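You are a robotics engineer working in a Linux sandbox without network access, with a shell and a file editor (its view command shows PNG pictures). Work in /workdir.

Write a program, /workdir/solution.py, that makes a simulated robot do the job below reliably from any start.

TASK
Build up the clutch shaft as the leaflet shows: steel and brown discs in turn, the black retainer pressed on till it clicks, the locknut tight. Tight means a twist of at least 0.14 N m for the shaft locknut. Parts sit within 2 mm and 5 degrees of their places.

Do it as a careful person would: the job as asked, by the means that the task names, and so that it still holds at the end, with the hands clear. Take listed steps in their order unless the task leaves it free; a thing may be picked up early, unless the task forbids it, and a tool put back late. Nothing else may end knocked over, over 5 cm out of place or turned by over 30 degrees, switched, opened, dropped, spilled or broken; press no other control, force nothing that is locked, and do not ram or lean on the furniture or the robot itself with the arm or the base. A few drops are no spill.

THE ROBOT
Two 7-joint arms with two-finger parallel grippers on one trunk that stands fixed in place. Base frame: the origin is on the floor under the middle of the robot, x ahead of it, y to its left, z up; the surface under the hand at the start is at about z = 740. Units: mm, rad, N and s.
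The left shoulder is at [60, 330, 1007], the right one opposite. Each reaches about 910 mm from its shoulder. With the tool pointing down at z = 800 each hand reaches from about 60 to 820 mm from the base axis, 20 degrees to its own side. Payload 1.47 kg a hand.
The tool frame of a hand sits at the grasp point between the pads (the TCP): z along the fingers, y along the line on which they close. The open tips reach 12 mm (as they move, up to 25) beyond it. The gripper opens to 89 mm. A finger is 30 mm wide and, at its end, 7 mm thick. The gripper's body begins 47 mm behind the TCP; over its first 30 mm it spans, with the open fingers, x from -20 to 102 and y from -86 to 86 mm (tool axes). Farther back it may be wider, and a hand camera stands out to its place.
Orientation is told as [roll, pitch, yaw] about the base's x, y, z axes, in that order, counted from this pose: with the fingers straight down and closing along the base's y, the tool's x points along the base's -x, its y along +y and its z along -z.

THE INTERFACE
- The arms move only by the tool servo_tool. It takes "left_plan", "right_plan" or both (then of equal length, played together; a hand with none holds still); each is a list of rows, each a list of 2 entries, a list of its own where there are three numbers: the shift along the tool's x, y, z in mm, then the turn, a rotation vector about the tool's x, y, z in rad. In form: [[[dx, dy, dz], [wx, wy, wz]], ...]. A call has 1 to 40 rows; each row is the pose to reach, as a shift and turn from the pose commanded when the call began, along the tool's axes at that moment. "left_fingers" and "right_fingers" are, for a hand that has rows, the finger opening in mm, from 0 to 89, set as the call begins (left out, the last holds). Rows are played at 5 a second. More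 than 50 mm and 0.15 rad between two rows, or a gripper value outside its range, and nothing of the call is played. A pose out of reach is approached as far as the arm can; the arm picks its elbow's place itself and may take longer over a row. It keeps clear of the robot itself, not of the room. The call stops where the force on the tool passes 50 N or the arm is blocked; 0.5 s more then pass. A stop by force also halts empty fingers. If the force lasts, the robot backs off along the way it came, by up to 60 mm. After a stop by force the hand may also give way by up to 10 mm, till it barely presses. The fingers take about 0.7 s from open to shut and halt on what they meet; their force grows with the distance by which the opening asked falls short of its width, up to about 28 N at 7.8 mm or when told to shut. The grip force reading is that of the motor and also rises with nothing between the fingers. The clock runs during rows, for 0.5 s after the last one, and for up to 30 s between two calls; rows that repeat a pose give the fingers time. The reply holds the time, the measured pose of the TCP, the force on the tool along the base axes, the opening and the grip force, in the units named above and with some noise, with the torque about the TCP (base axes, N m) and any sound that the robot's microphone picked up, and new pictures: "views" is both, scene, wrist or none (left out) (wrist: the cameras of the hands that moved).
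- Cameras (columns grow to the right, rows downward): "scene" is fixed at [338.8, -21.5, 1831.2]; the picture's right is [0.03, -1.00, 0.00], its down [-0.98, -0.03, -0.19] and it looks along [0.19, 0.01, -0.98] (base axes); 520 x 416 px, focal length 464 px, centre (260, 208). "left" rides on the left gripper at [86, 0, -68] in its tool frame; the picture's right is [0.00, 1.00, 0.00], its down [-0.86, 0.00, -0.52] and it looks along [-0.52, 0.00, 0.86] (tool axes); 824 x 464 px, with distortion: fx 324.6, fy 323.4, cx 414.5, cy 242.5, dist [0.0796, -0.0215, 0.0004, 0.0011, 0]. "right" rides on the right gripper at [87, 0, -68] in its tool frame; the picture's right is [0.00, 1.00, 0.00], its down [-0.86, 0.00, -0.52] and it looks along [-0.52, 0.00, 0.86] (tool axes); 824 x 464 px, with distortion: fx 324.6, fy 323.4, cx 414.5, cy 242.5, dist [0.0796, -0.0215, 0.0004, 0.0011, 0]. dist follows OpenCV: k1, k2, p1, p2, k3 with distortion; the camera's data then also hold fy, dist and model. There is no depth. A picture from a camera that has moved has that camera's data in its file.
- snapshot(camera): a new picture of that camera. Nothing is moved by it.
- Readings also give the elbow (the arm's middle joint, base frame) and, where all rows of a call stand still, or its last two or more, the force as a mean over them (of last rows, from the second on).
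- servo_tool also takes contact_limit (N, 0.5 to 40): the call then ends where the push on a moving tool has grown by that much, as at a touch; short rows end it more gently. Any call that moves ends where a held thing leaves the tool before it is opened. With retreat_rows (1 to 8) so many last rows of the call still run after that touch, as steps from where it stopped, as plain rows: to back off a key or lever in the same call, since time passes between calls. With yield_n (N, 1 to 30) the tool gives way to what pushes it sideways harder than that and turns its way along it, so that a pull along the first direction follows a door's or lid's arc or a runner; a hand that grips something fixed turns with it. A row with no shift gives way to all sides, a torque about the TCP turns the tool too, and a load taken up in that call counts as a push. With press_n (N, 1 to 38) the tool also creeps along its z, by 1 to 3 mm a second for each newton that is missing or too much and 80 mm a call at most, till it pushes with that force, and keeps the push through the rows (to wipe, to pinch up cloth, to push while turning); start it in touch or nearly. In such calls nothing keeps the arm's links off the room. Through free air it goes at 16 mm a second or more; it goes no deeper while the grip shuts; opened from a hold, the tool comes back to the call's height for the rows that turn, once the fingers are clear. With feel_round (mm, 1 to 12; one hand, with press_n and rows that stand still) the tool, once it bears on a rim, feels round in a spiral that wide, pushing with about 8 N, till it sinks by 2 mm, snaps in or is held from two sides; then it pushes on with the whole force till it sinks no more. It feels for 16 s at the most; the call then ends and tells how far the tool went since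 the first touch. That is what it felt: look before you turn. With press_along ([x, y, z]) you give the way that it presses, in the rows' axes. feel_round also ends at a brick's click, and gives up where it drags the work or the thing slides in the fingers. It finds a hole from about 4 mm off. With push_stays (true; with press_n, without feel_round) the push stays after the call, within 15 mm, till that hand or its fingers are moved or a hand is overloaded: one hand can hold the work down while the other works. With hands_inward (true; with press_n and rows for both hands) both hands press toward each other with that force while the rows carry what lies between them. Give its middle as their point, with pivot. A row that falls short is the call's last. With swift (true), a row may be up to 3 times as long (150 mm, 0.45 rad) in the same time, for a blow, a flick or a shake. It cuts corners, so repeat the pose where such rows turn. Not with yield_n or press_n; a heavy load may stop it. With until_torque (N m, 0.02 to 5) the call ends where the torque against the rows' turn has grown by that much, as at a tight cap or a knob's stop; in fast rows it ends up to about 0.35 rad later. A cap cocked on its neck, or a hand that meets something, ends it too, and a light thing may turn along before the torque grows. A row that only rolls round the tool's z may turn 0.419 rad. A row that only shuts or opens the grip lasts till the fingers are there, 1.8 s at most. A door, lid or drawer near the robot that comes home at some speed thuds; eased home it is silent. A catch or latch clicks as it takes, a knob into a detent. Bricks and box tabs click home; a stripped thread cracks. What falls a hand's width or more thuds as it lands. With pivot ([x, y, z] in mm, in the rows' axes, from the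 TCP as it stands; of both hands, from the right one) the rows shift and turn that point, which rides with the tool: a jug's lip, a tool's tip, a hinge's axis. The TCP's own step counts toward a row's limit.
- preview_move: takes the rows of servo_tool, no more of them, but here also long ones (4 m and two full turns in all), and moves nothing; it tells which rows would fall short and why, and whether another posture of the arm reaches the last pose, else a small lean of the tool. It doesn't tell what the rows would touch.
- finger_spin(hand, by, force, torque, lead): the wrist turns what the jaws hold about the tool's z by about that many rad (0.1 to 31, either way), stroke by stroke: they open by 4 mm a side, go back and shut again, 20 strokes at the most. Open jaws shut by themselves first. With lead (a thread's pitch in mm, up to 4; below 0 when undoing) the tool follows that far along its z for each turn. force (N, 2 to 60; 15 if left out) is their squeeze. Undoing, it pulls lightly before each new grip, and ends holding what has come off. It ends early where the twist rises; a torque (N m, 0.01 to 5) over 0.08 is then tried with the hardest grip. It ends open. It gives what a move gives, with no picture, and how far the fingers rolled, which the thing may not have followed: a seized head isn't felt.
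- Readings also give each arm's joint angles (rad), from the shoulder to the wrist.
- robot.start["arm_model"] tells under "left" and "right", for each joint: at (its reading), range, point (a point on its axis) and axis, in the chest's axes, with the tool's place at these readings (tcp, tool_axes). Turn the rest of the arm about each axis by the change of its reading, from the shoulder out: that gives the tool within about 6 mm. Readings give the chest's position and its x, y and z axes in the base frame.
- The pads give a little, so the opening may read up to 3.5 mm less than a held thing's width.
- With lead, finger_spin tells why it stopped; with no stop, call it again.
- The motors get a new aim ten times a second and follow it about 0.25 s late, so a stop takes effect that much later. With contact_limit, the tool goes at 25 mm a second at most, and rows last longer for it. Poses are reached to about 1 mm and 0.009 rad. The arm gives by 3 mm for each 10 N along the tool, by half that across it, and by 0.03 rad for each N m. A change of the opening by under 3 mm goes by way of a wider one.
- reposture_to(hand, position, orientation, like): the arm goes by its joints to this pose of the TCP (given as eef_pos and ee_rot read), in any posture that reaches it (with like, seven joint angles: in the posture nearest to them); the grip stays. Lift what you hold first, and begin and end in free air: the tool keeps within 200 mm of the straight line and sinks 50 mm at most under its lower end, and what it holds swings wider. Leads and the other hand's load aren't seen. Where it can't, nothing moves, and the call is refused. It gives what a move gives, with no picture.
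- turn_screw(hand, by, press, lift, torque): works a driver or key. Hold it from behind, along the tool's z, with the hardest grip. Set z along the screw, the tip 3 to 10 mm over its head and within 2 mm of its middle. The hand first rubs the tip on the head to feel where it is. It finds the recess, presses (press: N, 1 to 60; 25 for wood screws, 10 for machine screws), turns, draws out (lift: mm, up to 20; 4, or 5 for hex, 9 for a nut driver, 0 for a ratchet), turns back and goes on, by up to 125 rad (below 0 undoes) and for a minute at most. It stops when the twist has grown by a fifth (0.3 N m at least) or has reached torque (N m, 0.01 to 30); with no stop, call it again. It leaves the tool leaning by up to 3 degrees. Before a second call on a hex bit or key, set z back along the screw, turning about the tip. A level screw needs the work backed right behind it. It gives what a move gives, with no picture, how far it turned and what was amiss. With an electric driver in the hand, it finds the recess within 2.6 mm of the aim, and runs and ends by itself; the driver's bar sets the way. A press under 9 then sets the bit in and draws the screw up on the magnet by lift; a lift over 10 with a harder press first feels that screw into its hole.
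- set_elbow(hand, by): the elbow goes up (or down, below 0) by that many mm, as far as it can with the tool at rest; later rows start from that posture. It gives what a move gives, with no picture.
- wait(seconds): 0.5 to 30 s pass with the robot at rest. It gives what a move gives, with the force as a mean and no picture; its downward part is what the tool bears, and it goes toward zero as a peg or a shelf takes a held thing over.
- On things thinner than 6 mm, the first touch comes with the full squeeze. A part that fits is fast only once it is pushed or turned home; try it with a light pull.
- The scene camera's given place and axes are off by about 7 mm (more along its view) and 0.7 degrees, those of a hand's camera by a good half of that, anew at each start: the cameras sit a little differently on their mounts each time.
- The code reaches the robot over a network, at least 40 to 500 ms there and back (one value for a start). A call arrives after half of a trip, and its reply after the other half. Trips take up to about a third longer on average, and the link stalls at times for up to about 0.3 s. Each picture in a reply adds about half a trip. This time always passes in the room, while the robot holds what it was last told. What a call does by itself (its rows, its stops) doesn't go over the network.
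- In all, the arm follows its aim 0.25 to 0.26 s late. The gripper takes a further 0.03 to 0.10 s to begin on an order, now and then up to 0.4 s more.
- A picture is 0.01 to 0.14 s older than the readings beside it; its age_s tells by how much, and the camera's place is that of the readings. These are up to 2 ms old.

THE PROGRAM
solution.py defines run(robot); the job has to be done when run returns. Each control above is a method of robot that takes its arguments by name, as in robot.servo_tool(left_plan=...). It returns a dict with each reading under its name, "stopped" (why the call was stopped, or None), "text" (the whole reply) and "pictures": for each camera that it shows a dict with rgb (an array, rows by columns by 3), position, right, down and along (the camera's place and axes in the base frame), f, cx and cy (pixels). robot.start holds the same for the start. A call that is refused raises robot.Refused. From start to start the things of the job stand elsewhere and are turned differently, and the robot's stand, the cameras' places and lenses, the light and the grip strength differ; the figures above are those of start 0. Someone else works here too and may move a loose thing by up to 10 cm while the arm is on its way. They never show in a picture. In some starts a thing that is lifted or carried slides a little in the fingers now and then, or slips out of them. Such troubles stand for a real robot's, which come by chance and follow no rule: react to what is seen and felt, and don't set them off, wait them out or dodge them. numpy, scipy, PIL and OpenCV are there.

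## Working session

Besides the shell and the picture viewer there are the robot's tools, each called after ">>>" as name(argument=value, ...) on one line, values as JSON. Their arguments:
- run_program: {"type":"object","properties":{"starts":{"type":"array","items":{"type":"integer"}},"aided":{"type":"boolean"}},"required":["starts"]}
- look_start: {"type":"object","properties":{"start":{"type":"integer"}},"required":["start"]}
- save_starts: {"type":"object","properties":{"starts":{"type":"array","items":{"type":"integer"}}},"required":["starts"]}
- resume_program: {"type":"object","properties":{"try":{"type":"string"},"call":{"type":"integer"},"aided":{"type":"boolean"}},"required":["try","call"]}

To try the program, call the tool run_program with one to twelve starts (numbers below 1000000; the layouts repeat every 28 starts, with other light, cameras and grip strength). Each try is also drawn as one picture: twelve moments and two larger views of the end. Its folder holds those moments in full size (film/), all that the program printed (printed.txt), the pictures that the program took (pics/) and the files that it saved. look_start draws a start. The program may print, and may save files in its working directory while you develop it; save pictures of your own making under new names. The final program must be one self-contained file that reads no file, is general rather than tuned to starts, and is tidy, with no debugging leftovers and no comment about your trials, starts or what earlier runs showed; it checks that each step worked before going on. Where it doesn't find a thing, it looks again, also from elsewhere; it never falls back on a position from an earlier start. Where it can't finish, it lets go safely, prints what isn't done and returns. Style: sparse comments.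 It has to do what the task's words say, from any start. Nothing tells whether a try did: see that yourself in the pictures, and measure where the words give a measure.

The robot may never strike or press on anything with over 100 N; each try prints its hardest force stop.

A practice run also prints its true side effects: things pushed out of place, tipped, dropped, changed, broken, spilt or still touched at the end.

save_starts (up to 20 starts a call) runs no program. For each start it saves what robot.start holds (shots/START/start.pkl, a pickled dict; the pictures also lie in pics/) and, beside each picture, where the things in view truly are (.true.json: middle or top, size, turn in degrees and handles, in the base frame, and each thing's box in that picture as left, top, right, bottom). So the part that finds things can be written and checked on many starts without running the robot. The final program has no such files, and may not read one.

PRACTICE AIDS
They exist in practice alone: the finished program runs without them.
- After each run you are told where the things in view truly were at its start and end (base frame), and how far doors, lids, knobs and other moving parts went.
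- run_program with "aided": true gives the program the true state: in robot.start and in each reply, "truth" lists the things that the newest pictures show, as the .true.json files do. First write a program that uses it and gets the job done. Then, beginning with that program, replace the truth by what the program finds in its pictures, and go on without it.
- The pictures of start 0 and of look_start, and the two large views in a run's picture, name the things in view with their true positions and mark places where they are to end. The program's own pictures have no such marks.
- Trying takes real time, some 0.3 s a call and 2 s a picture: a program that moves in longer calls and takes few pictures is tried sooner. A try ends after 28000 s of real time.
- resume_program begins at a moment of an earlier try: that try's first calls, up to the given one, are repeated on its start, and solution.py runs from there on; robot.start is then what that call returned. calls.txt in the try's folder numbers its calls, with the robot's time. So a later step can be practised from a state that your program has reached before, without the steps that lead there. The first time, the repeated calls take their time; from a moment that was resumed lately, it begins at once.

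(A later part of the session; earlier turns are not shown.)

```bash
cd /workdir/dev; cat p3_shapes.py p4_fit.py p5_search.py
```

```text
# ---------------------------------------------------------------- the parts

def circle(radius, count=48):
    angles = np.linspace(0, 2 * PI, count, endpoint=False)
    return radius * np.c_[np.cos(angles), np.sin(angles)]


def repeated(corners, count):
    return np.concatenate([np.array(corners) @ about_z(2 * PI * k / count)[:2, :2].T for k in range(count)])


def toothed(root, tip, count, foot, top=None):
    """The outline of a round with teeth; foot and top are a tooth's half widths."""
    top = top or foot
    start = np.arcsin(foot / root)
    arc = np.linspace(start, 2 * PI / count - start, max(2, 36 // count))
    x = np.sqrt(tip ** 2 - top ** 2)
    return repeated([(x, -top), (x, top)] + list(root * np.c_[np.cos(arc), np.sin(arc)]), count)


def rim(outline, z, face=1, side=1, spacing=1.6):
    """Points on an edge between a level face (1 up, -1 down) and a wall (1 outer, -1 inner, 0 none)."""
    corners = circle(outline) if np.isscalar(outline) else np.asarray(outline, float)
    steps = np.roll(corners, -1, 0) - corners
    ends = np.cumsum(np.linalg.norm(steps, axis=1))
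    count = int(np.clip(ends[-1] / spacing, 14, 200))
    along = (np.arange(count) + 0.5) * ends[-1] / count
    k = np.searchsorted(ends, along)
    tangent = unit(steps[k])
    place = corners[k] + steps[k] - tangent * (ends[k] - along)[:, None]
    return np.c_[place, np.full(count, z), tangent, np.zeros(count), np.tile([face, side, ends[-1] / count], (count, 1))]


def slab(outline, low, high, side=1):
    return [rim(outline, low, -1, side), rim(outline, high, 1, side)]


def ridges(corners, low, high):
    """Points on edges that run along the axis."""
    count = int((high - low) / 3)
    return np.array([(x, y, low + (k + 0.5) * (high - low) / count, 0, 0, 1, 0, 0, (high - low) / count)
                     for (x, y), k in product(corners, range(count))])


def hidden(points, eye, rings):
    """Whether solid rings (inner, outer, low, high) stand between the points and the eye."""
    ray = eye - points
    x, y, z = points[..., 0], points[..., 1], points[..., 2]
    a = ray[..., 0] ** 2 + ray[..., 1] ** 2 + 1e-6
    b, c = x * ray[..., 0] + y * ray[..., 1], x * x + y * y
    rise = np.where(abs(ray[..., 2]) < 1e-3, 1e-3, ray[..., 2])
    hit = np.zeros(a.shape, bool)
    for inner, outer, low, high in rings:
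        s, t = np.clip((low + 0.3 - z) / rise, 0, 1), np.clip((high - 0.3 - z) / rise, 0, 1)
        s, t = np.minimum(s, t), np.maximum(s, t)
        first, nearest, last = (c + k * (2 * b + a * k) for k in (s, np.clip(-b / a, s, t), t))
        hit |= (t > s) & (nearest < (outer - 0.3) ** 2) & (np.maximum(first, last) > (inner + 0.3) * inner)
    return hit


class Shape:
    """What a part looks like. Its frame sits half way up its axis."""

    def __init__(self, name, rings, edges, rough=None, radius=None, order=0, reversible=False, tint="grey",
                 face=None, grain=0.8):
        self.name, self.order, self.reversible, self.tint, self.grain = name, order, reversible, tint, grain
        self.crispness = 1.0 if grain < 1 else 0.7
        self.height = max(ring[3] for ring in rings)
        self.radius = radius or max(ring[1] for ring in rings)
        middle = self.height / 2
        self.rings = np.array(rings, float) - [0, 0, middle, middle]
        self.edges = np.concatenate(edges) - np.eye(9)[2] * middle
        self.rough = np.concatenate(rough or edges)[::2] * np.r_[np.ones(8), 2] - np.eye(9)[2] * middle
        self.hull = np.concatenate([np.c_[circle(r, 24), np.full(24, z)] for _, r, *ends in self.rings for z in ends])
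        bands = [(face or (inner + outer) / 2, z, 0, way) for inner, outer, *ends in self.rings for z, way in zip(ends, (-1, 1))]
        bands += [(outer, (low + high) / 2, 1, 0) for _, outer, low, high in self.rings if tint == "grey" and high - low > 6]
        self.skin, self.normals = (np.concatenate([np.c_[circle(band[k], 16), np.full(16, band[k + 1])] for band in bands])
                                   for k in (0, 2))

    def depth(self, R):
        """How far the part reaches below its middle when it is turned by R."""
        return -(self.hull @ R[2]).min()


def plain(name, hole, outer, height, marks=(), **options):
    edges = slab(outer, 0, height) + slab(hole, 0, height, -1) + [e for r in marks for e in slab(r, 0, height, 0)]
    return Shape(name, [(hole, outer, 0, height)], edges, reversible=True, **options)


def lugged(name, height, tint):
    bore = slab(21.55, 0, height, -1)
    return Shape(name, [(21.5, 27.5, 0, height)], slab(toothed(27.8, 35.05, 4, 6.9), 0, height) + bore,
                 slab(27.5, 0, height) + bore, radius=34, order=4, reversible=True, tint=tint)


HEXAGON = circle(12.4, 6)
PISTON = Shape("piston", [(9.4, 27.6, 0, 10.7), (9.4, 11.2, 10.7, 21.6)],
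               slab(27.6, 0, 10.7) + [rim(11.3, 21.6)] + slab(9.4, 0, 21.6, -1))
SPRING = Shape("spring", [(12.6, 15, 0, 14)], slab(14.9, 0.6, 13.4) + slab(12.7, 0.6, 13.4, -1),
               reversible=True, tint="green")
RETAINER = plain("retainer", 9.3, 14.8, 8, tint="black")
SPLINES, HUB_BORES = toothed(17.9, 20.3, 6, 2.3), [rim(6.6, 29, 1, -1), rim(16, 0, -1, -1)]
HUB = Shape("hub", [(16, 18, 0, 22), (6.6, 18, 22, 29)],
            slab(SPLINES, 0, 29) + HUB_BORES + [rim(SPLINES, 22, 0, 0), ridges(repeated(SPLINES[:2], 6), 0, 29)],
            slab(18.2, 0, 29) + HUB_BORES, radius=20.5, order=6)
STEEL = lugged("steel disc", 3, "grey")
BACKING = lugged("backing disc", 8, "black")
BROWN = Shape("brown disc", [(21.5, 27.5, 0, 3)], slab(27.5, 0, 3) + slab(toothed(18.8, 21.9, 6, 5.0, 5.6), 0, 3, -1),
              slab(27.5, 0, 3) + slab(20, 0, 3, -1), order=6, reversible=True, tint="brown")
WASHER = plain("washer", 6.4, 13.9, 3, tint="brass")
PINION = Shape("pinion", [(6.2, 23.5, 0, 16)],
               [rim(toothed(21.5, 25.7, 22, 2.4, 0.8), 16)] + slab(6.2, 0, 16, -1),
               slab(23.8, 0, 16) + slab(6.2, 0, 16, -1), radius=25.6, order=22, reversible=True, grain=2.2)
BEARING = plain("bearing", 6.3, 15.8, 10, marks=(8.6, 13.3), tint="blue", face=11)
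NUT = Shape("locknut", [(5.5, 14, 0, 4.2), (5.5, 11, 4.2, 14)],
            slab(14, 0, 4.2) + [rim(HEXAGON, 14)] + slab(5.7, 0, 14, -1),
            slab(14, 0, 4.2) + [rim(11.4, 14)] + slab(5.7, 0, 14, -1), order=6)

CORNERS, LEAFLET_SIZE = repeated([(1, -1)], 4), (210, 164)
SQUARE = 55 * CORNERS
RIM = np.concatenate([rim(34, 69), rim(29, 69, 1, -1)])
BASKET = Shape("basket", [(0, 55, 0, 12), (0, 49, 12, 26), (29, 34, 26, 69), (0, 8, 26, 64), (0, 5.5, 64, 100),
                          (0, 4.7, 100, 118)],
               [rim(SQUARE, 12), RIM[abs(RIM[:, :2]).min(1) > 9], rim(4.3, 118)]
               + [rim(circle(4.3) + corner, 12, 1, 0) for corner in SQUARE * 47 / 55], radius=70, order=4)
BASKET_RIM = BASKET.edges[BASKET.edges[:, 2] == 69 - BASKET.height / 2]
BOARD = Shape("board", [(0, 0, 0, 0)], [rim(CORNERS * (150, 370), 0)], radius=400, order=2)
LEAFLET = Shape("leaflet", [(0, 0, 0, 0)], [rim(CORNERS * LEAFLET_SIZE, 0)], radius=260, order=2)

STACK = [PISTON, SPRING, RETAINER, HUB, STEEL, BROWN, STEEL, BROWN, STEEL, BROWN, BACKING, WASHER, PINION, BEARING, NUT]
PEGGED = (STEEL, BROWN, BACKING, WASHER)


# ---------------------------------------------------------------- fitting shapes to pictures

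CAMERA_SWAY = 0.35


def outline(shape, edges, poses, view, blockers=()):
    """The edges of a shape in several poses as a view sees them: points, pixels, normals and visible lengths."""
    R, p = poses[:, :3, :3], poses[:, None, :3, 3]
    eye = (view.eye - p) @ R
    points, tangents = (np.broadcast_to(edges[:, k:k + 3], (len(poses), len(edges), 3)) for k in (0, 3))
    face, side, length = edges[:, 6:].T
    ray = eye - points
    wall_shows = (ray[..., 0] * edges[:, 4] - ray[..., 1] * edges[:, 3]) * side > 0
    weight = np.maximum(np.clip(4 * face * unit(ray)[..., 2] - 0.4, 0, 1), wall_shows * (side > 0))
    weight = np.maximum(weight, wall_shows * np.clip(4 * abs(unit(ray)[..., 2]) - 0.4, 0, 1))
    weight = np.maximum(weight, (face == 0) * np.clip(3.5 - 5 * abs(unit(ray)[..., 2]), 0, 1)) * length
    away, towards = np.hypot(eye[..., 0], eye[..., 1]), np.arctan2(eye[..., 1], eye[..., 0])
    for _, radius, low, high in shape.rings:
        count = int((high - low) / 3)
        if count > 1 and radius < 40:
            z = np.tile(low + (np.arange(count) + 0.5) * (high - low) / count, 2)
            angle = towards + np.arccos(radius / np.maximum(away, radius)) * np.repeat([-1, 1], count)
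            flank = np.stack([radius * np.cos(angle), radius * np.sin(angle), z + 0 * angle], -1)
            points, tangents = np.concatenate([points, flank], 1), np.concatenate([tangents, 0 * flank + UP], 1)
            weight = np.concatenate([weight, (away > radius) * np.full(2 * count, (high - low) / count)], 1)
    weight = weight * ~hidden(points, eye, shape.rings)
    points, tangents = points @ R.swapaxes(1, 2) + p, tangents @ R.swapaxes(1, 2)
    for rings, T in blockers:
        weight = weight * ~hidden(apply(inverse(T), points), apply(inverse(T), view.eye), rings)
    pixels = view.project(points)
    step = (view.project(points + 0.2 * tangents) - pixels) / 0.2
    weight = weight * np.linalg.norm(step, axis=-1) * view.sample(view.clear, pixels)
    return points, pixels, unit(step)[..., ::-1] * [1, -1], weight


def support(shape, edges, poses, views, blur=0, shifts=np.zeros((1, 3)), blockers=()):
    """Edge length (px) that the pictures confirm, and the length that should show, for each pose and shift."""
    found, expected = np.zeros((len(poses), len(shifts))), np.zeros((len(poses), 1))
    centre = poses[:, :3, 3].mean(0)
    for view in views:
        _, pixels, normal, weight = outline(shape, edges, poses, view, blockers)
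        owner, k = np.nonzero(weight)
        if not len(k):
            continue
        moves = (view.project(centre + shifts) - view.project(centre)).astype(np.float32)
        field = view.edges(blur * view.scale(centre), pixels[owner, k, None].astype(np.float32) + moves)
        nx, ny = normal[owner, k].T
        doubled = (np.c_[nx * nx - ny * ny, 2 * nx * ny] * weight[owner, k, None]).astype(np.float32)
        agreement = field[..., 0] * doubled[:, :1] + field[..., 1] * doubled[:, 1:]
        owners, firsts = np.unique(owner, return_index=True)
        found[owners] += np.add.reduceat(agreement, firsts)
        expected[:, 0] += weight.sum(1)
    return found, expected


def nearest_edges(view, pixels, normal, span, blur=0):
    """How far along its normal each pixel is from an edge, and how sure that edge is."""
    offsets = np.linspace(-1.6 * span, 1.6 * span, 25)
    field = view.slopes(max(blur, span / 3.5), pixels[:, None] + offsets[:, None] * normal[:, None])
    strength = np.linalg.norm(np.einsum("nkcd,nd->nkc", field.reshape(*field.shape[:2], 2, 2), normal), axis=2)
    aligned = (strength / (np.linalg.norm(field, axis=2) + 1e-6)) ** 4
    peak = (strength[:, 1:-1] >= strength[:, :-2]) & (strength[:, 1:-1] > strength[:, 2:])
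    merit = peak * (np.sqrt(strength) * aligned * np.exp(-0.5 * (offsets / span) ** 2))[:, 1:-1]
    n, k = np.arange(len(merit)), merit.argmax(1) + 1
    a, b, c = strength[n, k - 1], strength[n, k], strength[n, k + 1]
    gap = offsets[k] + (offsets[1] - offsets[0]) * np.clip((a - c) / (2 * (a - 2 * b + c) - 1e-9), -0.5, 0.5)
    return gap, (merit.max(1) > 0) * aligned[n, k] * b / (b + 0.02)


def snap(shape, edges, T, views, reaches, blockers=(), prior=None):
    """Moves a pose till its edges lie on those in the pictures. prior: a pose, axes, and the spread along them."""
    size = 6 + 2 * len(views)
    sway = np.zeros((len(views), 2))
    for reach in reaches:
        rows = []
        for n, view in enumerate(views):
            points, pixels, normal, weight = (v[0] for v in outline(shape, edges, T[None], view, blockers))
            points, pixels, normal, weight = (v[weight > 0] for v in (points, pixels, normal, weight))
            if len(weight) < 4:
                continue
            scale = view.scale(T[:3, 3])
            span = max(1.2, reach * scale)
            gap, sure = nearest_edges(view, pixels + sway[n] * scale, normal, span,
                                      shape.grain * scale * (edges is shape.rough and shape.grain > 1))
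            slope = np.stack([((view.project(points + 0.1 * e) - pixels) * normal).sum(1) / 0.1 for e in np.eye(3)], 1)
            row = np.zeros((len(gap), size))
            row[:, :6], row[:, 6 + 2 * n:8 + 2 * n] = np.c_[slope, np.cross(points - T[:3, 3], slope)], normal * scale
            rows.append(np.c_[row, gap, np.full(len(gap), 0.45 * span), sure * weight / 8])
        if not rows:
            break
        rows = np.concatenate(rows)
        J, (gap, slack, weight) = rows[:, :size], rows[:, size:].T
        firm = CAMERA_SWAY ** -2 if len(views) > 1 else 1e4
        stiffness = np.diag([0.01] * 3 + [3.0] * 3 + [firm] * (size - 6))
        pull = np.r_[np.zeros(6), -firm * sway.ravel()]
        if shape.radius < 40 and (not shape.order or edges is shape.rough):
            stiffness[3:6, 3:6] += 1e6 * np.outer(T[:3, 2], T[:3, 2])
        if prior is not None:
            guess, axes, spread = prior
            axes = np.kron(np.eye(2), axes)
            firmness = axes @ np.diag(np.array(spread, float) ** -2) @ axes.T
            stiffness[:6, :6] += firmness
            pull[:6] = firmness @ np.r_[guess[:3, 3] - T[:3, 3], turn_vector(guess[:3, :3] @ T[:3, :3].T)]
        step = np.zeros(size)
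        for _ in range(4):
            w = weight / (1 + ((gap - J @ step) / slack) ** 2) / slack ** 2
            step = np.linalg.solve(J.T @ (J * w[:, None]) + stiffness, J.T @ (w * gap) + pull)
        T = frame(T[:3, 3] + step[:3], turn(step[3:6]) @ T[:3, :3])
        sway += step[6:].reshape(-1, 2)
    return T


def best_turn(shape, T, views, blockers=()):
    angles = np.linspace(0, 2 * PI / shape.order, max(8, 120 // shape.order), endpoint=False)
    poses = np.array([T @ frame(R=about_z(angle)) for angle in angles])
    shifts = np.array(list(product((0, -1.2, 1.2), repeat=3))) if shape.grain > 1 else np.zeros((1, 3))
    found, _ = support(shape, shape.edges, poses, views, 0.35, shifts, blockers)
    k, n = np.unravel_index(found.argmax(), found.shape)
    return shifted(poses[k], shifts[n])


class Sighting:
    """A shape at a pose, with how well the pictures bear that out."""

    def __init__(self, shape, T, views, blockers=()):
        self.shape, self.pose, self.place = shape, T, T[:3, 3]
        self.tilt, self.lowest = angle_between(T[:3, 2], UP), T[2, 3] - shape.depth(T[:3, :3])
        found, expected = np.zeros(3), np.zeros(3)
        sways = np.array(list(product((0, -0.5, 0.5), repeat=2)))
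        for view in views:
            _, pixels, normal, weight = (v[0] for v in outline(shape, shape.edges, T[None], view, blockers))
            angle = 2 * np.arctan2(normal[:, 1], normal[:, 0])
            field = view.edges(0, pixels + view.scale(self.place) * sways[:, None])
            agreement = weight * (field[..., 0] * np.cos(angle) + field[..., 1] * np.sin(angle))
            main = np.angle(weight @ np.exp(1j * angle))
            sector = np.round((angle - main) * 3 / (2 * PI)).astype(int) % 3
            found += np.bincount(sector, agreement[agreement.sum(1).argmax()], 3)
            expected += np.bincount(sector, weight, 3)
        self.length = expected.sum()
        self.match = (found.sum() / (self.length + 30) + (found / (expected + 10)).min()) / 2
        self.doubtful = bool(views) and self.match < 0.42 * shape.crispness


def polish(shape, T, views, blockers=(), prior=None):
    T = snap(shape, shape.rough, T, views, (2.5, 1.8, 1.2), blockers, prior)
    if shape.reversible and T[2, 2] < 0:
        T = T @ frame(R=turn([PI, 0, 0]))
    if shape.order:
        T = best_turn(shape, T, views, blockers)
    return Sighting(shape, snap(shape, shape.edges, T, views, (1.2, 0.8, 0.5, 0.4), blockers, prior), views, blockers)


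# ---------------------------------------------------------------- finding things

# Colours as the logarithms of red and of blue over green, against the grey of the table.
TINTS = {"grey": (0.02, -0.05), "black": (0.0, 0.0), "wood": (0.19, -0.28), "green": (-0.38, -0.35),
         "brown": (0.37, -0.46), "brass": (0.2, -0.54), "blue": (-0.42, 0.48)}


def table_colour(views):
    colours = np.concatenate([view.colours(6 * np.argwhere(view.clear.T[::6, ::6])) + view.grey for view in views])
    grey = np.array([0.0, 0.0, -0.03])
    for within in (0.16, 0.1):
        grey = np.median(colours[np.linalg.norm(colours[:, 1:] - grey[1:], axis=1) < within], axis=0)
    return grey


def colour_fits(shape, T, views, blockers=()):
    samples, points, normals = [], apply(T, shape.skin), shape.normals @ T[:3, :3].T
    for view in views:
        pixels, rays = view.project(points), unit(view.eye - points)
        facing = (rays * normals).sum(1)
        # Bright steel shows its own colour only where it does not mirror the board.
        seen = (facing > 0.2) & (view.sample(view.clear, pixels) > 0) & (
            (2 * facing * normals[:, 2] - rays[:, 2] > 0.1) | (shape.tint != "grey"))
        for rings, place in [(shape.rings, T), *blockers]:
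            seen &= ~hidden(apply(inverse(place), points), apply(inverse(place), view.eye), rings)
        samples.append(view.colours(pixels)[seen])
    samples = np.concatenate(samples)
    if len(samples) < 4:
        return False
    names = np.array(list(TINTS))
    nearest = names[np.linalg.norm(samples[:, None, 1:] - list(TINTS.values()), axis=2).argmin(1)]
    light = np.median(samples[:, 0])
    if shape.tint == "black":
        return np.isin(nearest, ("grey", "black")).mean() > 0.5 and light < -0.3
    if shape.tint == "grey":
        return np.isin(nearest, ("grey", "black")).mean() > 0.5 and light > (-0.5 if shape is STEEL else -0.9)
    return (nearest == shape.tint).mean() > 0.3


def grid(xs, ys, z=0.0):
    return np.stack([*np.meshgrid(xs, ys, indexing="ij"), np.full((len(xs), len(ys)), z)], -1)


def roundness(views, points, inner, outer):
    """For a grid of points: how well the edges between two distances from each run all the way round it."""
    pitch = points[1, 0, 0] - points[0, 0, 0]
    steps = np.arange(-int(outer / pitch), int(outer / pitch) + 1) * pitch
    x, y = np.meshgrid(steps, steps, indexing="ij")
    radius, angle = np.hypot(x, y), np.arctan2(y, x)
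    band = ((radius >= inner) & (radius <= outer)) / np.maximum(radius, 1)
    band /= band.sum()
    total, weights = 0, 0.05
    for view in views:
        pixels = view.project(points)
        field = view.edges(0.8, pixels)
        normal = np.sqrt(field[..., 0] + 1j * field[..., 1])
        slope = [normal.real * step[..., 0] + normal.imag * step[..., 1] for step in np.gradient(pixels, axis=(0, 1))]
        level = (abs(normal) ** 2 * np.exp(2j * np.arctan2(slope[1], slope[0]))).astype(np.complex64)
        seen = cv2.filter2D(view.sample(view.clear, pixels).astype(np.float32), -1, band)
        weight = seen ** 4 * (300 / np.linalg.norm(points - view.eye, axis=2)) ** 3
        total, weights = total + level * weight, weights + weight
    level = (total / weights).astype(np.complex64)
    sectors = []
    for k in range(6):
        kernel = 6 * band * (abs(wrap(angle - k * PI / 3)) < PI / 6)
        sectors.append(cv2.filter2D(level.real.copy(), -1, kernel * np.cos(2 * angle))
                       + cv2.filter2D(level.imag.copy(), -1, kernel * np.sin(2 * angle)))
    return cv2.GaussianBlur(np.sort(sectors, axis=0)[:4].mean(0), (0, 0), 1)


def round_spots(views, points, inner, outer, count, free=True):
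    score = np.max([roundness(views, points + lift * UP, inner, outer) for lift in (-8, 6)], axis=0)
    window = np.ones((2 * int(0.6 * outer / (points[1, 0, 0] - points[0, 0, 0])) + 1,) * 2)
    peaks = (score >= cv2.dilate(score, window)) & (score > 0) & free
    return points[peaks][np.argsort(-score[peaks])][:count]


def views_of(place, radius, views, count=4):
    """The views that show a place best."""
    ring = place + np.c_[circle(radius, 12), np.zeros(12)]
    worth = [view.sample(view.clear, view.project(ring)).mean() ** 2 * (view.eye[2] - place[2]) ** 0.5
             / np.linalg.norm(view.eye - place) ** 1.5 for view in views]
    return [views[k] for k in np.argsort(worth)[::-1][:count] if worth[k] > 0.35 * max(worth)]


def attitudes(most):
    """Ways to lie, about 15 degrees apart, tilted by at most so many degrees."""
    turns = []
    for tilt in np.radians(np.arange(0, most + 1, 15)):
        count = max(1, int(round(22 * np.sin(tilt))))
        turns += [about_z(2 * PI * k / count) @ turn([tilt, 0, 0]) for k in range(count)]
    return turns


def merit(sighting):
    return (sighting.match / sighting.shape.crispness - 0.15) * np.sqrt(sighting.length)


def best_of(shape, poses, views, shifts, tries, blockers=(), prior=None):
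    """Tries all poses with all shifts roughly, and the most promising ones closely."""
    poses = np.array(poses)
    found, expected = support(shape, shape.rough, poses, views, shape.grain, shifts, blockers)
    scores = (found - 0.2 * expected) / np.sqrt(expected + 30)
    starts = []
    for k in np.argsort(-scores.max(1)):
        T = shifted(poses[k], shifts[scores[k].argmax()])
        if all(distance(T, other) > 5 or angle_between(T[:3, 2], other[:3, 2]) > 0.4 for other in starts):
            starts.append(T)
        if len(starts) == tries:
            break
    sightings = [polish(shape, T, views, blockers, prior) for T in starts if colour_fits(shape, T, views, blockers)]
    return max((s for s in sightings if colour_fits(shape, s.pose, views, blockers)), key=merit, default=None)


def search_at(shape, place, views, levels, within=12, most=180, tries=3, blockers=()):
    """The best fit of a shape that rests near a place on one of the levels."""
    turns = attitudes(min(most, 90 if shape.reversible else 180))
    poses = [frame([*place[:2], level + shape.depth(R)], R) for R in turns for level in levels]
    steps = np.arange(-within, within + 0.1, 2.0)
    shifts = grid(steps, steps).reshape(-1, 3)
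    return best_of(shape, poses, views, shifts[np.linalg.norm(shifts, axis=1) <= within + 1], tries, blockers)


def find_basket(views):
    area = grid(np.arange(330, 860, 4.0), np.arange(-480, 480, 4.0), BOARD_Z + 25)
    steps = np.arange(-18, 19, 3.0)
    shifts, sightings = grid(steps, steps).reshape(-1, 3), []
    for spot in round_spots(views, area, 25, 60, 14):
        near = views_of(spot, 70, views, 5)
        poses = np.array([frame([*spot[:2], BOARD_Z + BASKET.height / 2], about_z(angle))
                          for angle in np.radians(np.arange(-45, 45, 5))])
        found, _ = support(BASKET, BASKET.rough, poses, near, 1.4, shifts)
        k, n = np.unravel_index(found.argmax(), found.shape)
        T = snap(BASKET, BASKET.edges, shifted(poses[k], shifts[n]), near, (3, 2, 1.2, 0.8, 0.5))
        sightings.append(Sighting(BASKET, T, near))
    return max(sightings, key=lambda s: s.match, default=None)


def find_board(basket, views):
    """The basket sits in cleats towards the near edge of the board."""
    T = frame([*apply(basket, [70, 0, 0])[:2], BOARD_Z], about_z(heading(basket)))
    return snap(BOARD, BOARD.edges, T, views, (4, 2, 1), prior=(T, np.eye(3), [2, 2, 0.01, 1e-4, 1e-4, 0.02]))


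def under_leaflet(leaflet, points):
    if leaflet is None:
        return np.zeros(points.shape[:-1], bool)
    local = apply(inverse(leaflet), points)
    return (abs(local[..., 0]) < LEAFLET_SIZE[0]) & (local[..., 2] < 0)


def overlap(a, b):
    """Whether two sightings rule each other out. One part may well lie on another."""
    gap = np.linalg.norm(a.place - b.place)
    if gap < 4 or a.shape is b.shape or b.shape is BASKET:
        return gap < 0.75 * max(a.shape.radius, b.shape.radius) + 3
    for one, other in ((a, b), (b, a)):
        points = apply(inverse(other.pose) @ one.pose, one.shape.skin)
        radius, z = np.linalg.norm(points[:, :2], axis=1), points[:, 2]
        inner, outer, low, high = other.shape.rings.T[..., None]
        if ((radius > inner) & (radius < outer) & (z > low + 1) & (z < high - 1)).any(0).mean() > 0.08:
            return True
    return gap < 0.4 * max(a.shape.radius, b.shape.radius) and a.match < b.match


def find_parts(wanted, views, area, known, leaflet, levels=LEVELS, blockers=()):
    """Looks all over an area for the wanted shapes; what is known already is left out."""
    found, wanted = [], list(wanted)
    free = ~under_leaflet(leaflet, area)
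    spots = {large: round_spots(views, area, *((15, 32) if large else (5, 18)), 40, free) for large in (False, True)}
    for most, enough in ((0, 0.52), (60, 0.48), (180, 0.22)):
        sightings = []
        for shape in dict.fromkeys(wanted):
            for spot in spots[shape.radius > 20]:
                if any(np.linalg.norm((spot - s.place)[:2]) < 0.8 * s.shape.radius + 4
                       for s in found + [s for s in known if s.shape in (shape, BASKET)]):
                    continue
                near = views_of(spot, shape.radius, views)
                if near and tint_near(shape, spot, near[0]):
                    sightings.append(search_at(shape, spot, near, levels[:2] if most else levels, 12, most,
                                               1 + most // 60, blockers))
        sightings = [s for s in sightings if s and s.match > enough * s.shape.crispness and rests(s, levels)]
        for sighting in sorted(sightings, key=merit, reverse=True):
            if sighting.shape in wanted and not any(overlap(sighting, other) for other in known + found):
                wanted.remove(sighting.shape)
                found.append(sighting)
    return found


def settled(sighting, views, blockers=()):
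    """The fit again, now knowing that the part lies on the table, the board or a peg."""
    shape, T = sighting.shape, sighting.pose
    for _ in range(2):
        flat = np.sin(angle_between(T[:3, 2], UP)) < 0.12
        R = turn(swing(T[:3, 2], UP * np.sign(T[2, 2]))) @ T[:3, :3] if flat else T[:3, :3]
        lowest = T[2, 3] - shape.depth(R)
        level = min(LEVELS if flat and shape in PEGGED else LEVELS[:2], key=lambda z: abs(z - lowest))
        if abs(level - lowest) > 4:
            return sighting
        guess = shifted(frame(T[:3, 3], R), (level - lowest) * UP)
        spread = [5, 5, 0.05, 0.004, 0.004, 0.3] if flat else [5, 5, 0.2, 0.2, 0.2, 0.3]
        T = snap(shape, shape.edges, T, views, (1.2, 0.8, 0.5, 0.4), blockers, (guess, np.eye(3), spread))
    better = Sighting(shape, T, views, blockers)
    return better if better.match > 0.85 * sighting.match else sighting


def rests(sighting, levels):
    return min(levels) - 5 < sighting.lowest < max(levels) + 6


def tint_near(shape, place, view):
    steps = np.linspace(-1, 1, 25) * (shape.radius + 6)
    colours = view.colours(view.project(place + grid(steps, steps)))
    if shape.tint == "black":
        return (colours[..., 0] < -0.3).mean() > 0.05
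    return (np.linalg.norm(colours[..., 1:] - TINTS[shape.tint], axis=-1) < 0.15).mean() > 0.01
```

```bash
cd /workdir/dev; cat p6_plan.py; cat dbg.py
```

```text
# ---------------------------------------------------------------- obstacles

def hand_points(opening):
    """Points on the fingers and on the body of a gripper, in its tool frame."""
    half, tip = opening / 2, tip_reach(opening)
    section = [(0, 0), (4, 0), (7.6, 0), (0, 10), (7.6, 10), (14, 11), (0, 22), (14, 26), (20, 38), (30, 52)]
    fingers = [(x, side * (half + y), tip - back) for x in (-15, -7.5, 0, 7.5, 15) for side in (-1, 1)
               for y, back in section]
    wide = max(56, half + 42)
    body = [(x, y, z) for z in (-47, -77) for x in (-20, -7, 7, 20) for y in np.linspace(-wide, wide, 11)]
    body += [(x, y, z) for z in (-47, -77, -105) for x in (38, 54, 70, 86, 102) for y in np.linspace(-42, 42, 7)]
    body += [(x, y, -back) for back, radius in ((105, 46), (140, 46), (180, 60), (220, 80), (260, 80))
             for x, y in circle(radius, 12)]
    return np.array(fingers), np.array(body)


class Terrain:
    """The height of whatever stands on the table."""

    CORNER, PITCH = np.array([100.0, -900.0]), 2.0

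    def __init__(self, heights=None):
        self.heights = np.full((560, 900), TABLE_Z, np.float32) if heights is None else heights.copy()

    def add(self, points, top=None):
        """A convex body; top is its height, or gives it for each place."""
        cells = (points[:, :2] - self.CORNER) / self.PITCH
        mask = np.zeros(self.heights.shape, np.uint8)
        cv2.fillConvexPoly(mask, cv2.convexHull(np.round(cells[:, ::-1]).astype(np.int32)), 1)
        cells = np.nonzero(mask)
        top = top(np.stack(cells, 1) * self.PITCH + self.CORNER) if callable(top) else top or points[:, 2].max()
        self.heights[cells] = np.maximum(self.heights[cells], top)

    def add_round(self, place, radius, top):
        self.add(place[:2] + circle(radius, 24), top)

    @cached_property
    def grown(self):
        return [cv2.dilate(self.heights, cv2.getStructuringElement(cv2.MORPH_ELLIPSE, (n, n))) for n in (3, 9)]

    def under(self, points, heights):
        cells = np.round((points[..., :2] - self.CORNER) / self.PITCH).astype(int)
        return heights[np.clip(cells[..., 0], 0, len(heights) - 1), np.clip(cells[..., 1], 0, heights.shape[1] - 1)]

    def above(self, poses, points, wide=True):
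        points = points @ poses[:, :3, :3].swapaxes(1, 2) + poses[:, None, :3, 3]
        return (points[..., 2] - self.under(points, self.grown[wide])).min(1)

    def sunk(self, points):
        """The share of the points that are inside the terrain."""
        return (points[:, 2] < self.under(points, self.heights) - 4).mean()

    def clearance(self, poses, opening, load=None):
        points = np.concatenate(hand_points(opening) + (() if load is None else (load,)))
        return self.above(np.asarray(poses), points)

    def free_spots(self, near, radius):
        """Level places around a point, with room for the fingers."""
        spots = near + grid(np.arange(-180, 200, 20.0), np.arange(-320, 321, 20.0)).reshape(-1, 3)
        spots[:, 2] = self.under(spots, self.heights)
        rings = np.concatenate([circle(k, 24) for k in (0.3, 0.55, 0.8, 1)])
        for margin in (20, 12, 5):
            inner, outer = (self.under(spots[:, None, :2] + (radius + gap) * rings, self.grown[0]) - spots[:, 2:]
                            for gap in (margin, 2.2 * margin))
            free = (abs(inner).max(1) < 1) & (outer.max(1) < 1) & np.isin(spots[:, 2], (TABLE_Z, BOARD_Z))
            if free.sum() > 4:
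                return spots[free]
        raise Trouble("there is no free spot on the table")


def find_leaflet(cloud, views, board):
    """The pose of the leaflet, which leans back behind the board."""
    local = apply(inverse(board), cloud)
    points = cloud[(local[:, 0] > 150) & (abs(local[:, 1]) < 330) & (local[:, 2] > 25)]
    if len(points) < 30:
        return None
    trios = points[np.random.default_rng(0).integers(len(points), size=(300, 3))]
    normals = unit(np.cross(trios[:, 1] - trios[:, 0], trios[:, 2] - trios[:, 0]))
    near = (abs(normals @ points.T - (normals * trios[:, 0]).sum(1)[:, None]) < 3) & normals.any(1)[:, None]
    points = points[near[near.sum(1).argmax()]]
    middle = points.mean(0)
    normal = np.linalg.svd(points - middle, full_matrices=False)[2][2]
    normal *= np.sign(normal[2])
    across = unit(np.cross(UP, normal))
    uphill = np.cross(normal, across)
    middle += across * np.percentile((points - middle) @ across, [1, 99]).mean()
    middle += uphill * ((TABLE_Z - middle[2]) / uphill[2] + LEAFLET_SIZE[1])
    T = frame(middle, np.c_[across, uphill, normal])
    shifts = np.arange(-60, 61, 2.0)[:, None] * across
    poses = np.array([shifted(T, shift) for shift in shifts])
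    return poses[support(LEAFLET, LEAFLET.edges, poses, views, 1.5)[0].argmax()]


def clutter_in(cloud, board, parts):
    """Points on other things beside the board."""
    local = apply(inverse(board), cloud)
    points = cloud[(abs(local[:, 1]) > 385) & (abs(local[:, 1]) < 560) & (abs(local[:, 2] - 96) < 103)]
    for part in parts:
        points = points[np.linalg.norm((points - part.place)[:, :2], axis=1) > part.shape.radius + 25]
    return points[(np.linalg.norm(points[:, None] - points, axis=2) < 20).sum(1) > 4]


def fixed_terrain(board, basket, leaflet, clutter):
    terrain = Terrain()
    terrain.add(apply(board, BOARD.edges[:, :3]), BOARD_Z)
    for side in (-1, 1):
        terrain.add(apply(board, [(x, side * y, 0) for x in (-600, 600) for y in (520, 1100)]), TABLE_Z + 165)
    terrain.add(apply(board, [(x, y, 0) for x in (390, 800) for y in (-900, 900)]), TABLE_Z + 330)
    if leaflet is None:
        terrain.add(apply(board, [(x, y, 0) for x in (160, 400) for y in (-240, 240)]), TABLE_Z + 270)
    else:
        corners = apply(leaflet, [(x, y, 0) for x, y in product(*((-half - 4, half + 4) for half in LEAFLET_SIZE))])
        terrain.add(corners, lambda xy: leaflet[2, 3] + 4 - (xy - leaflet[:2, 3]) @ leaflet[:2, 2] / leaflet[2, 2])
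    for point in clutter:
        terrain.add_round(point, 14, point[2] + 8)
    for size in ((56, 56), (39, 68), (68, 39)):
        terrain.add(apply(basket, np.c_[CORNERS * size, np.zeros(4)]), BOARD_Z + 12)
    for _, radius, _, high in BASKET.rings[1:]:
        terrain.add_round(basket[:3, 3], radius + 1, BOARD_Z + BASKET.height / 2 + high)
    return terrain


# ---------------------------------------------------------------- ways to hold a part

class Hold:
    """The pads bear on a band of the part's side. tips: where they end, above the part's foot, when it is fitted."""

    def __init__(self, width, low, high, tips=None, ways=24, offset=0.0, lean=0.14, aside=(0,)):
        self.width, self.low, self.high, self.tips = width, low, high, tips
        self.angles = offset + 2 * PI * np.arange(ways) / ways
        self.lean, self.aside = lean, aside


HOLDS = {
    PISTON: [Hold(22.4, 10.7, 21.6, 12.4, lean=0.08), Hold(55.6, 0, 10.7)],
    SPRING: [Hold(29.6, 0, 14, 8, lean=0.08)],
    RETAINER: [Hold(29.8, 0, 8, 2.4, lean=0.08)],
    HUB: [Hold(37.6, 0, 29, 21, ways=6), Hold(40.6, 0, 29, ways=6, offset=PI / 6)],
    STEEL: [Hold(68.4, 0, 3, -1.4, ways=4, lean=0.36, aside=(0, -7, 7)), Hold(55.6, 0, 3, ways=4, offset=PI / 4)],
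    BROWN: [Hold(55.2, 0, 3, -1.4, lean=0.36, aside=(0, -5, 5, -9, 9))],
    BACKING: [Hold(68.4, 0, 8, 2.5, ways=4, lean=0.36, aside=(0, -7, 7)), Hold(55.6, 0, 8, ways=4, offset=PI / 4)],
    WASHER: [Hold(28, 0, 3, -1.2, lean=0.08)],
    PINION: [Hold(51, 0, 16, 6, lean=0.22)],
    BEARING: [Hold(31.8, 0, 10, 3, lean=0.14)],
    NUT: [Hold(24.4, 4.2, 14, 6.5, ways=6, offset=PI / 6, lean=0), Hold(28, 0, 4.2)],
}
SET_DOWN_LEANS = (-1.0, 0.25)


def solid(shape):
    return shape.hull * np.r_[[shape.radius / shape.rings[:, 1].max()] * 2, 1]


def backed(poses, by):
    return poses @ frame([0, 0, -by])


def set_down_lean(shape, in_hand):
    """The lean at which to put a held part down, and how far from upright the part is then."""
    lean = np.arctan2(-in_hand[..., 0, 2], -in_hand[..., 2, 2])
    if shape.reversible:
        lean = wrap(lean - np.mean(SET_DOWN_LEANS), PI) + np.mean(SET_DOWN_LEANS)
    else:
        lean = wrap(lean - np.mean(SET_DOWN_LEANS)) + np.mean(SET_DOWN_LEANS)
    return np.clip(lean, *SET_DOWN_LEANS), abs(lean - np.clip(lean, *SET_DOWN_LEANS))


@cache
def grasps(shape, hold, fitting):
    """Poses of the tool in a part's frame, with their costs: those that can fit it, or all that merely hold it."""
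    middle, tip, band = (hold.low + hold.high) / 2, tip_reach(hold.width), hold.high - hold.low
    if fitting:
        leans = [lean for lean in np.arange(-5, 6) * 0.07 if abs(lean) <= hold.lean + 1e-6]
        ways = [(lean, aside, (middle - hold.tips - higher) * np.cos(lean), 0.3 * abs(higher))
                for lean, aside, higher in product(leans, hold.aside, (0, -0.8, -1.6, 0.8, 1.5, 2.3))]
    else:
        ways = list(product(np.radians(np.arange(-180, 180, 7.5)), (0, -4, 4, -8, 8, -10.5, 10.5, -12, 12),
                            (-4, -1, 1, 1.8, 2.6, 4, 5.5, 7, 10, 14), [0]))
    lean, aside, deep, cost = np.array(ways).T
    axis = np.c_[-np.sin(lean), 0 * lean, -np.cos(lean)]
    centre = np.c_[aside, 0 * lean, tip - deep]
    line = centre[:, None] + np.linspace(-0.5, 0.5, 15)[:, None] * band * axis[:, None]
    covered = ((abs(line[..., 0]) < 15 - 2 * abs(axis[:, 2:])) & (tip - line[..., 2] >= 2 * abs(axis[:, :1]))).mean(1) * band
    good = covered >= min(0.45 * band, 4.5)
    R = Rotation.from_rotvec(np.outer(lean, [0, -1, 0])).as_matrix() @ TOOL_DOWN
    poses = np.tile(np.eye(4), (len(R), 1, 1))
    poses[:, :3, :3], poses[:, :3, 3] = R, (middle - shape.height / 2) * UP - np.einsum("nij,nj->ni", R, centre)
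    points = hand_points(hold.width)[0] @ R.swapaxes(1, 2) + poses[:, None, :3, 3]
    for _, outer, low, high in shape.rings[shape.rings[:, 1] > hold.width / 2 + 1]:
        good &= ~((np.linalg.norm(points[..., :2], axis=2) < outer + 5)
                  & (points[..., 2] > low - 0.8) & (points[..., 2] < high + 0.8)).any(1)
    if fitting:
        cost = cost + 0.3 * np.maximum(0, hold.tips - shape.height / 2 - points[..., 2].min(1))
    else:
        cost = cost + 1.5 * np.maximum(0, 1 - covered / min(band, 9)) + 0.1 * np.maximum(0, 5 - deep)
        cost = cost + 3 * set_down_lean(shape, np.linalg.inv(poses))[1]
    return (np.concatenate([frame(R=about_z(angle)) @ poses[good] for angle in hold.angles]),
            np.tile((cost + 0.04 * abs(aside))[good], len(hold.angles)))


Plan = namedtuple("Plan", "cost arm hold grasp opening room fitting")


def plan_grasps(arm, part, hold, terrain, seat_cost=None):
    """Grasps that the arm can reach without touching anything; with seat_cost, only those that can fit the part."""
    fitting = seat_cost is not None
    local, cost = grasps(part.shape, hold, fitting)
    poses = part.pose @ local
    cost = cost + np.maximum(arm.strain(poses), arm.strain(backed(poses, 45)))
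    cost += 0.8 * np.arccos(np.clip(-poses[:, 2, 2], -1, 1))
    cost += seat_cost(arm, local) if fitting else 2 * abs(poses[:, 2, 1])
    if part.shape.height < 4:
        deep = tip_reach(hold.width) + (local[:, :3, 2] * local[:, :3, 3]).sum(1)
        cost += 0.5 * np.maximum(0, 2.6 + np.minimum(2, 6 * (np.sin(part.tilt) + abs(local[:, 2, 0]))) - deep)
    keep = np.nonzero((cost < 50) & (poses[:, 2, 2] < -0.3))[0]
    plans = []
    for spare in (14, 8):
        opening = min(89, hold.width + spare)
        tips = np.concatenate([hand_points(width)[0] for width in (hold.width, opening)])
        room = terrain.above(poses[keep], tips, wide=False)
        some, room = keep[room > 0.3], room[room > 0.3]
        body = np.min([terrain.above(backed(poses[some], by), hand_points(opening)[1]) for by in (0, 45)], axis=0)
        way_in = np.min([terrain.above(backed(poses[some], by), tips, wide=False) for by in (10, 25, 45)], axis=0)
        extra = 0.4 * np.maximum(0, 2.2 - room) + 0.05 * np.maximum(0, 20 - body) + 0.1 * (14 - spare)
        plans += [Plan(cost[k] + more, arm, hold, local[k], opening, below, fitting)
                  for k, more, below, fine in zip(some, extra, room, (body > 4) & (way_in > 2)) if fine]
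    return plans


def drags(part, terrain, arms):
    """Level shifts that would take a part to more room or into easier reach, with their costs."""
    points, around = apply(part.pose, solid(part.shape)), np.concatenate([circle(part.shape.radius + gap, 24) for gap in (8, 20)])
    for way, length in product(np.c_[circle(1, 16), np.zeros(16)], (30, 60, 90, 120)):
        front, end = points[(points - part.place) @ way > 0.3 * part.shape.radius], part.place + length * way
        swept = terrain.under(front + way * np.arange(6, length + 8, 3)[:, None, None], terrain.heights)
        if swept.max() < max(part.lowest + 2.5, terrain.under(part.place, terrain.heights) + 1):
            uneven = abs(terrain.under(end[:2] + around, terrain.heights) - terrain.under(end, terrain.heights)) > 2
            reach = max(arm.slack(tool_pose(end + 30 * UP)) for arm in arms)
            yield 3 * uneven.mean() + max(0, 35 - reach) / 15 + length / 200, length * way


def drag_poses(part, move, terrain, bearing):
    """Poses with a corner of the shut fingers on the middle of a part, that stay clear along a move."""
    top, (fingers, body) = np.r_[part.place[:2], apply(part.pose, part.shape.hull)[:, 2].max()], hand_points(2)
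    for way, lean, yaw in product((-0.5, 0, 0.5, 1.5, -1.5, 3), (0.2, 0.45, 0.65, 0.85), np.arange(0, 2 * PI, PI / 8)):
        R = about_z(bearing + way) @ turn([0, -lean, 0]) @ about_z(yaw) @ TOOL_DOWN
        ends = fingers @ R.T
        T = frame(top - ends[ends[:, 2] < ends[:, 2].min() + 1.5].mean(0), R)
        poses = np.array([shifted(T, s * move) for s in np.linspace(0, 1, 8)])
        if terrain.above(poses, body).min() > 6 + min(12, top[2] - part.lowest) and terrain.above(poses, fingers, False).min() > -1:
            yield T


def viewpoints(arm, place, terrain, distances):
    """Poses from which the hand camera sees a place, with the directions towards it and the costs."""
    bearing, poses, costs = arm.bearing(place), [], []
    for roll, lean, row, away in product(np.arange(0.8, 5.6, 0.39), (0, 0.3, 0.6, -0.25), (-0.35, -0.1, 0.2), distances):
        R = about_z(bearing) @ turn([0, -lean, 0]) @ about_z(arm.side * roll) @ TOOL_DOWN
        poses.append(frame(place - R @ apply(View.MOUNT, away * unit([0, row, 1])), R))
        costs.append(away / 100 + 0.5 * abs(lean))
    poses = np.array(poses)
    rays = (poses @ View.MOUNT)[:, :3, 3] - place
    targets = place + np.c_[circle(18, 6), np.full(6, 6)]
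    lines = targets[:, None] + rays[:, None, None] * np.linspace(0.08, 0.7, 16)[:, None]
    costs = np.array(costs) + 3 * (terrain.under(lines, terrain.heights) > lines[..., 2]).any(2).mean(1)
    costs += arm.strain(poses) + 100 * (terrain.clearance(poses, 89) < 30)
    return poses[costs < 50], unit(rays[costs < 50]), costs[costs < 50]


import pickle as _pk, time as _tm, traceback as _tb
_LOG=open('log.txt','w')
def log(*a): _LOG.write(" ".join(map(str,a))+"\n"); _LOG.flush()
class _Spy:
    def __init__(s,r):
        s.__dict__.update(r=r,shots=[],last=r.start,tag='',n=0)
    def __getattr__(s,k):
        f=getattr(s.r,k)
        if k in('start','Refused'): return f
        def g(**a):
            s.__dict__['n']+=1
            try: r=f(**a)
            except s.r.Refused as e:
                log('      REFUSED',k,e); raise
            if 'time_s' in r: s.__dict__['last']=r
            L=s.last
            if k=='preview_move':
                if 'short' in r['text']: log(f'      #{s.n} preview',r['text'][:170].replace('\n',' '))
            elif k!='snapshot':
                h=a.get('hand') or ('left' if 'left_plan' in a else 'right')
                extra=' | '.join(l for l in r['text'].split('\n') if not l.startswith(('left','right','chest','time'))).split('; the commanded')[0].replace('the force on the tool changed by as much as was asked','touch')
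                log(f"      #{s.n} {L['time_s']:.0f}s",h[0],k[:5],L[h+'_eef_pos'],L[h+'_ee_rot'],'F',L[h+'_contact_force'],'w',L[h+'_grip_width'],L[h+'_grasp_force'],'q',np.array(L[h+'_joint angles'])[[0,1,2,4,6]],extra)
            for c,p in r.get('pictures',{}).items():
                q=dict(p); q['rgb']=cv2.imencode('.png',p['rgb'])[1]
                s.shots.append(dict(cam=c,pic=q,n=s.n,tag=s.tag,truth=r.get('truth'),read={x:y for x,y in L.items() if x not in('pictures','truth','text')}))
                log(f'      #{s.n} pic {len(s.shots)-1} {c}')
            return r
        return g
    def save(s): _pk.dump(s.shots,open('shots.pkl','wb'))


np.set_printoptions(precision=2,suppress=True,linewidth=200)
_S=[]
def spy(r):
    _S.append(_Spy(r)); return _S[0]
_KEY={'piston':'piston','spring':'return spring','retainer':'retainer','hub':'hub','steel disc':'steel disc','brown disc':'brown','backing disc':'backing','washer':'washer','pinion':'pinion','bearing':'bearing','locknut':'locknut','basket':'basket'}
def compare(shape,T,tag,match):
    out=f"  {tag} {shape.name} {T[:3,3]} tilt {np.degrees(angle_between(T[:3,2],UP)):.0f} yaw {np.degrees(heading(T)):.0f} m {match:.2f}"
    for shot in _S[0].shots[::-1][:18]:
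        c=[t for t in shot['truth'] or [] if _KEY[shape.name] in t['name'] and 'size' in t]
        if c:
            t=min(c,key=lambda t:np.linalg.norm(t['centre']-T[:3,3]))
            if np.linalg.norm(t['centre']-T[:3,3])<40 or len(c)==1 and 'disc' not in shape.name:
                out+=f" | err {T[:3,3]-t['centre']} true tilt {t.get('tilt')}"+(f" dyaw {np.degrees(wrap(heading(T)-np.radians(t['yaw']),2*PI/shape.order)):.1f}" if shape.order else ''); break
    log(out)
_D=[]
def dump(tag,name,pose,basket,hub,arm):
    _D.append(dict(tag=tag,name=name,pose=pose.copy(),basket=basket.copy(),hub=hub,i=len(_S[0].shots)-1,mount=arm.mount_error,offset=arm.camera_offset.copy(),grey=arm.grey))
    _pk.dump(_D,open('dump.pkl','wb'))
_ARM=('mount_error','camera_offset','pictures','grey','aim','samples')
def keep(job):
    log('KEEP',len(job.todo),'call',_S[0].n)
    _pk.dump(dict(todo=len(job.todo),basket=job.basket,hub=job.hub,leaflet=job.leaflet,ground=cv2.imencode('.png',((job.ground.heights-700)*50).astype(np.uint16))[1],arm=job.arm.name,
      loose=[(p.shape.name,p.pose,p.length) for p in job.loose],arms=[{k:getattr(a,k) for k in _ARM} for a in job.arms]),open(f'state{len(job.todo)}.pkl','wb'))
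RESUME=None
def resume(job,robot):
    if not RESUME: return False
    s=_pk.load(open(RESUME,'rb')); job.todo=job.todo[-s['todo']:]; job.basket,job.hub,job.leaflet=s['basket'],s['hub'],s.get('leaflet')
    job.ground=Terrain(cv2.imdecode(s['ground'],-1).astype(np.float32)/50+700)
    for name,pose,length in s['loose']:
        p=Sighting([x for x in STACK if x.name==name][0],pose,[]); p.length=length; job.loose.append(p)
    for a,d in zip(job.arms,s['arms']):
        a.__dict__.update(d)
        if distance(a.aim,a.measured())>3: a.resync()
        if a.name==s['arm']: job.arm=a
    return True
```

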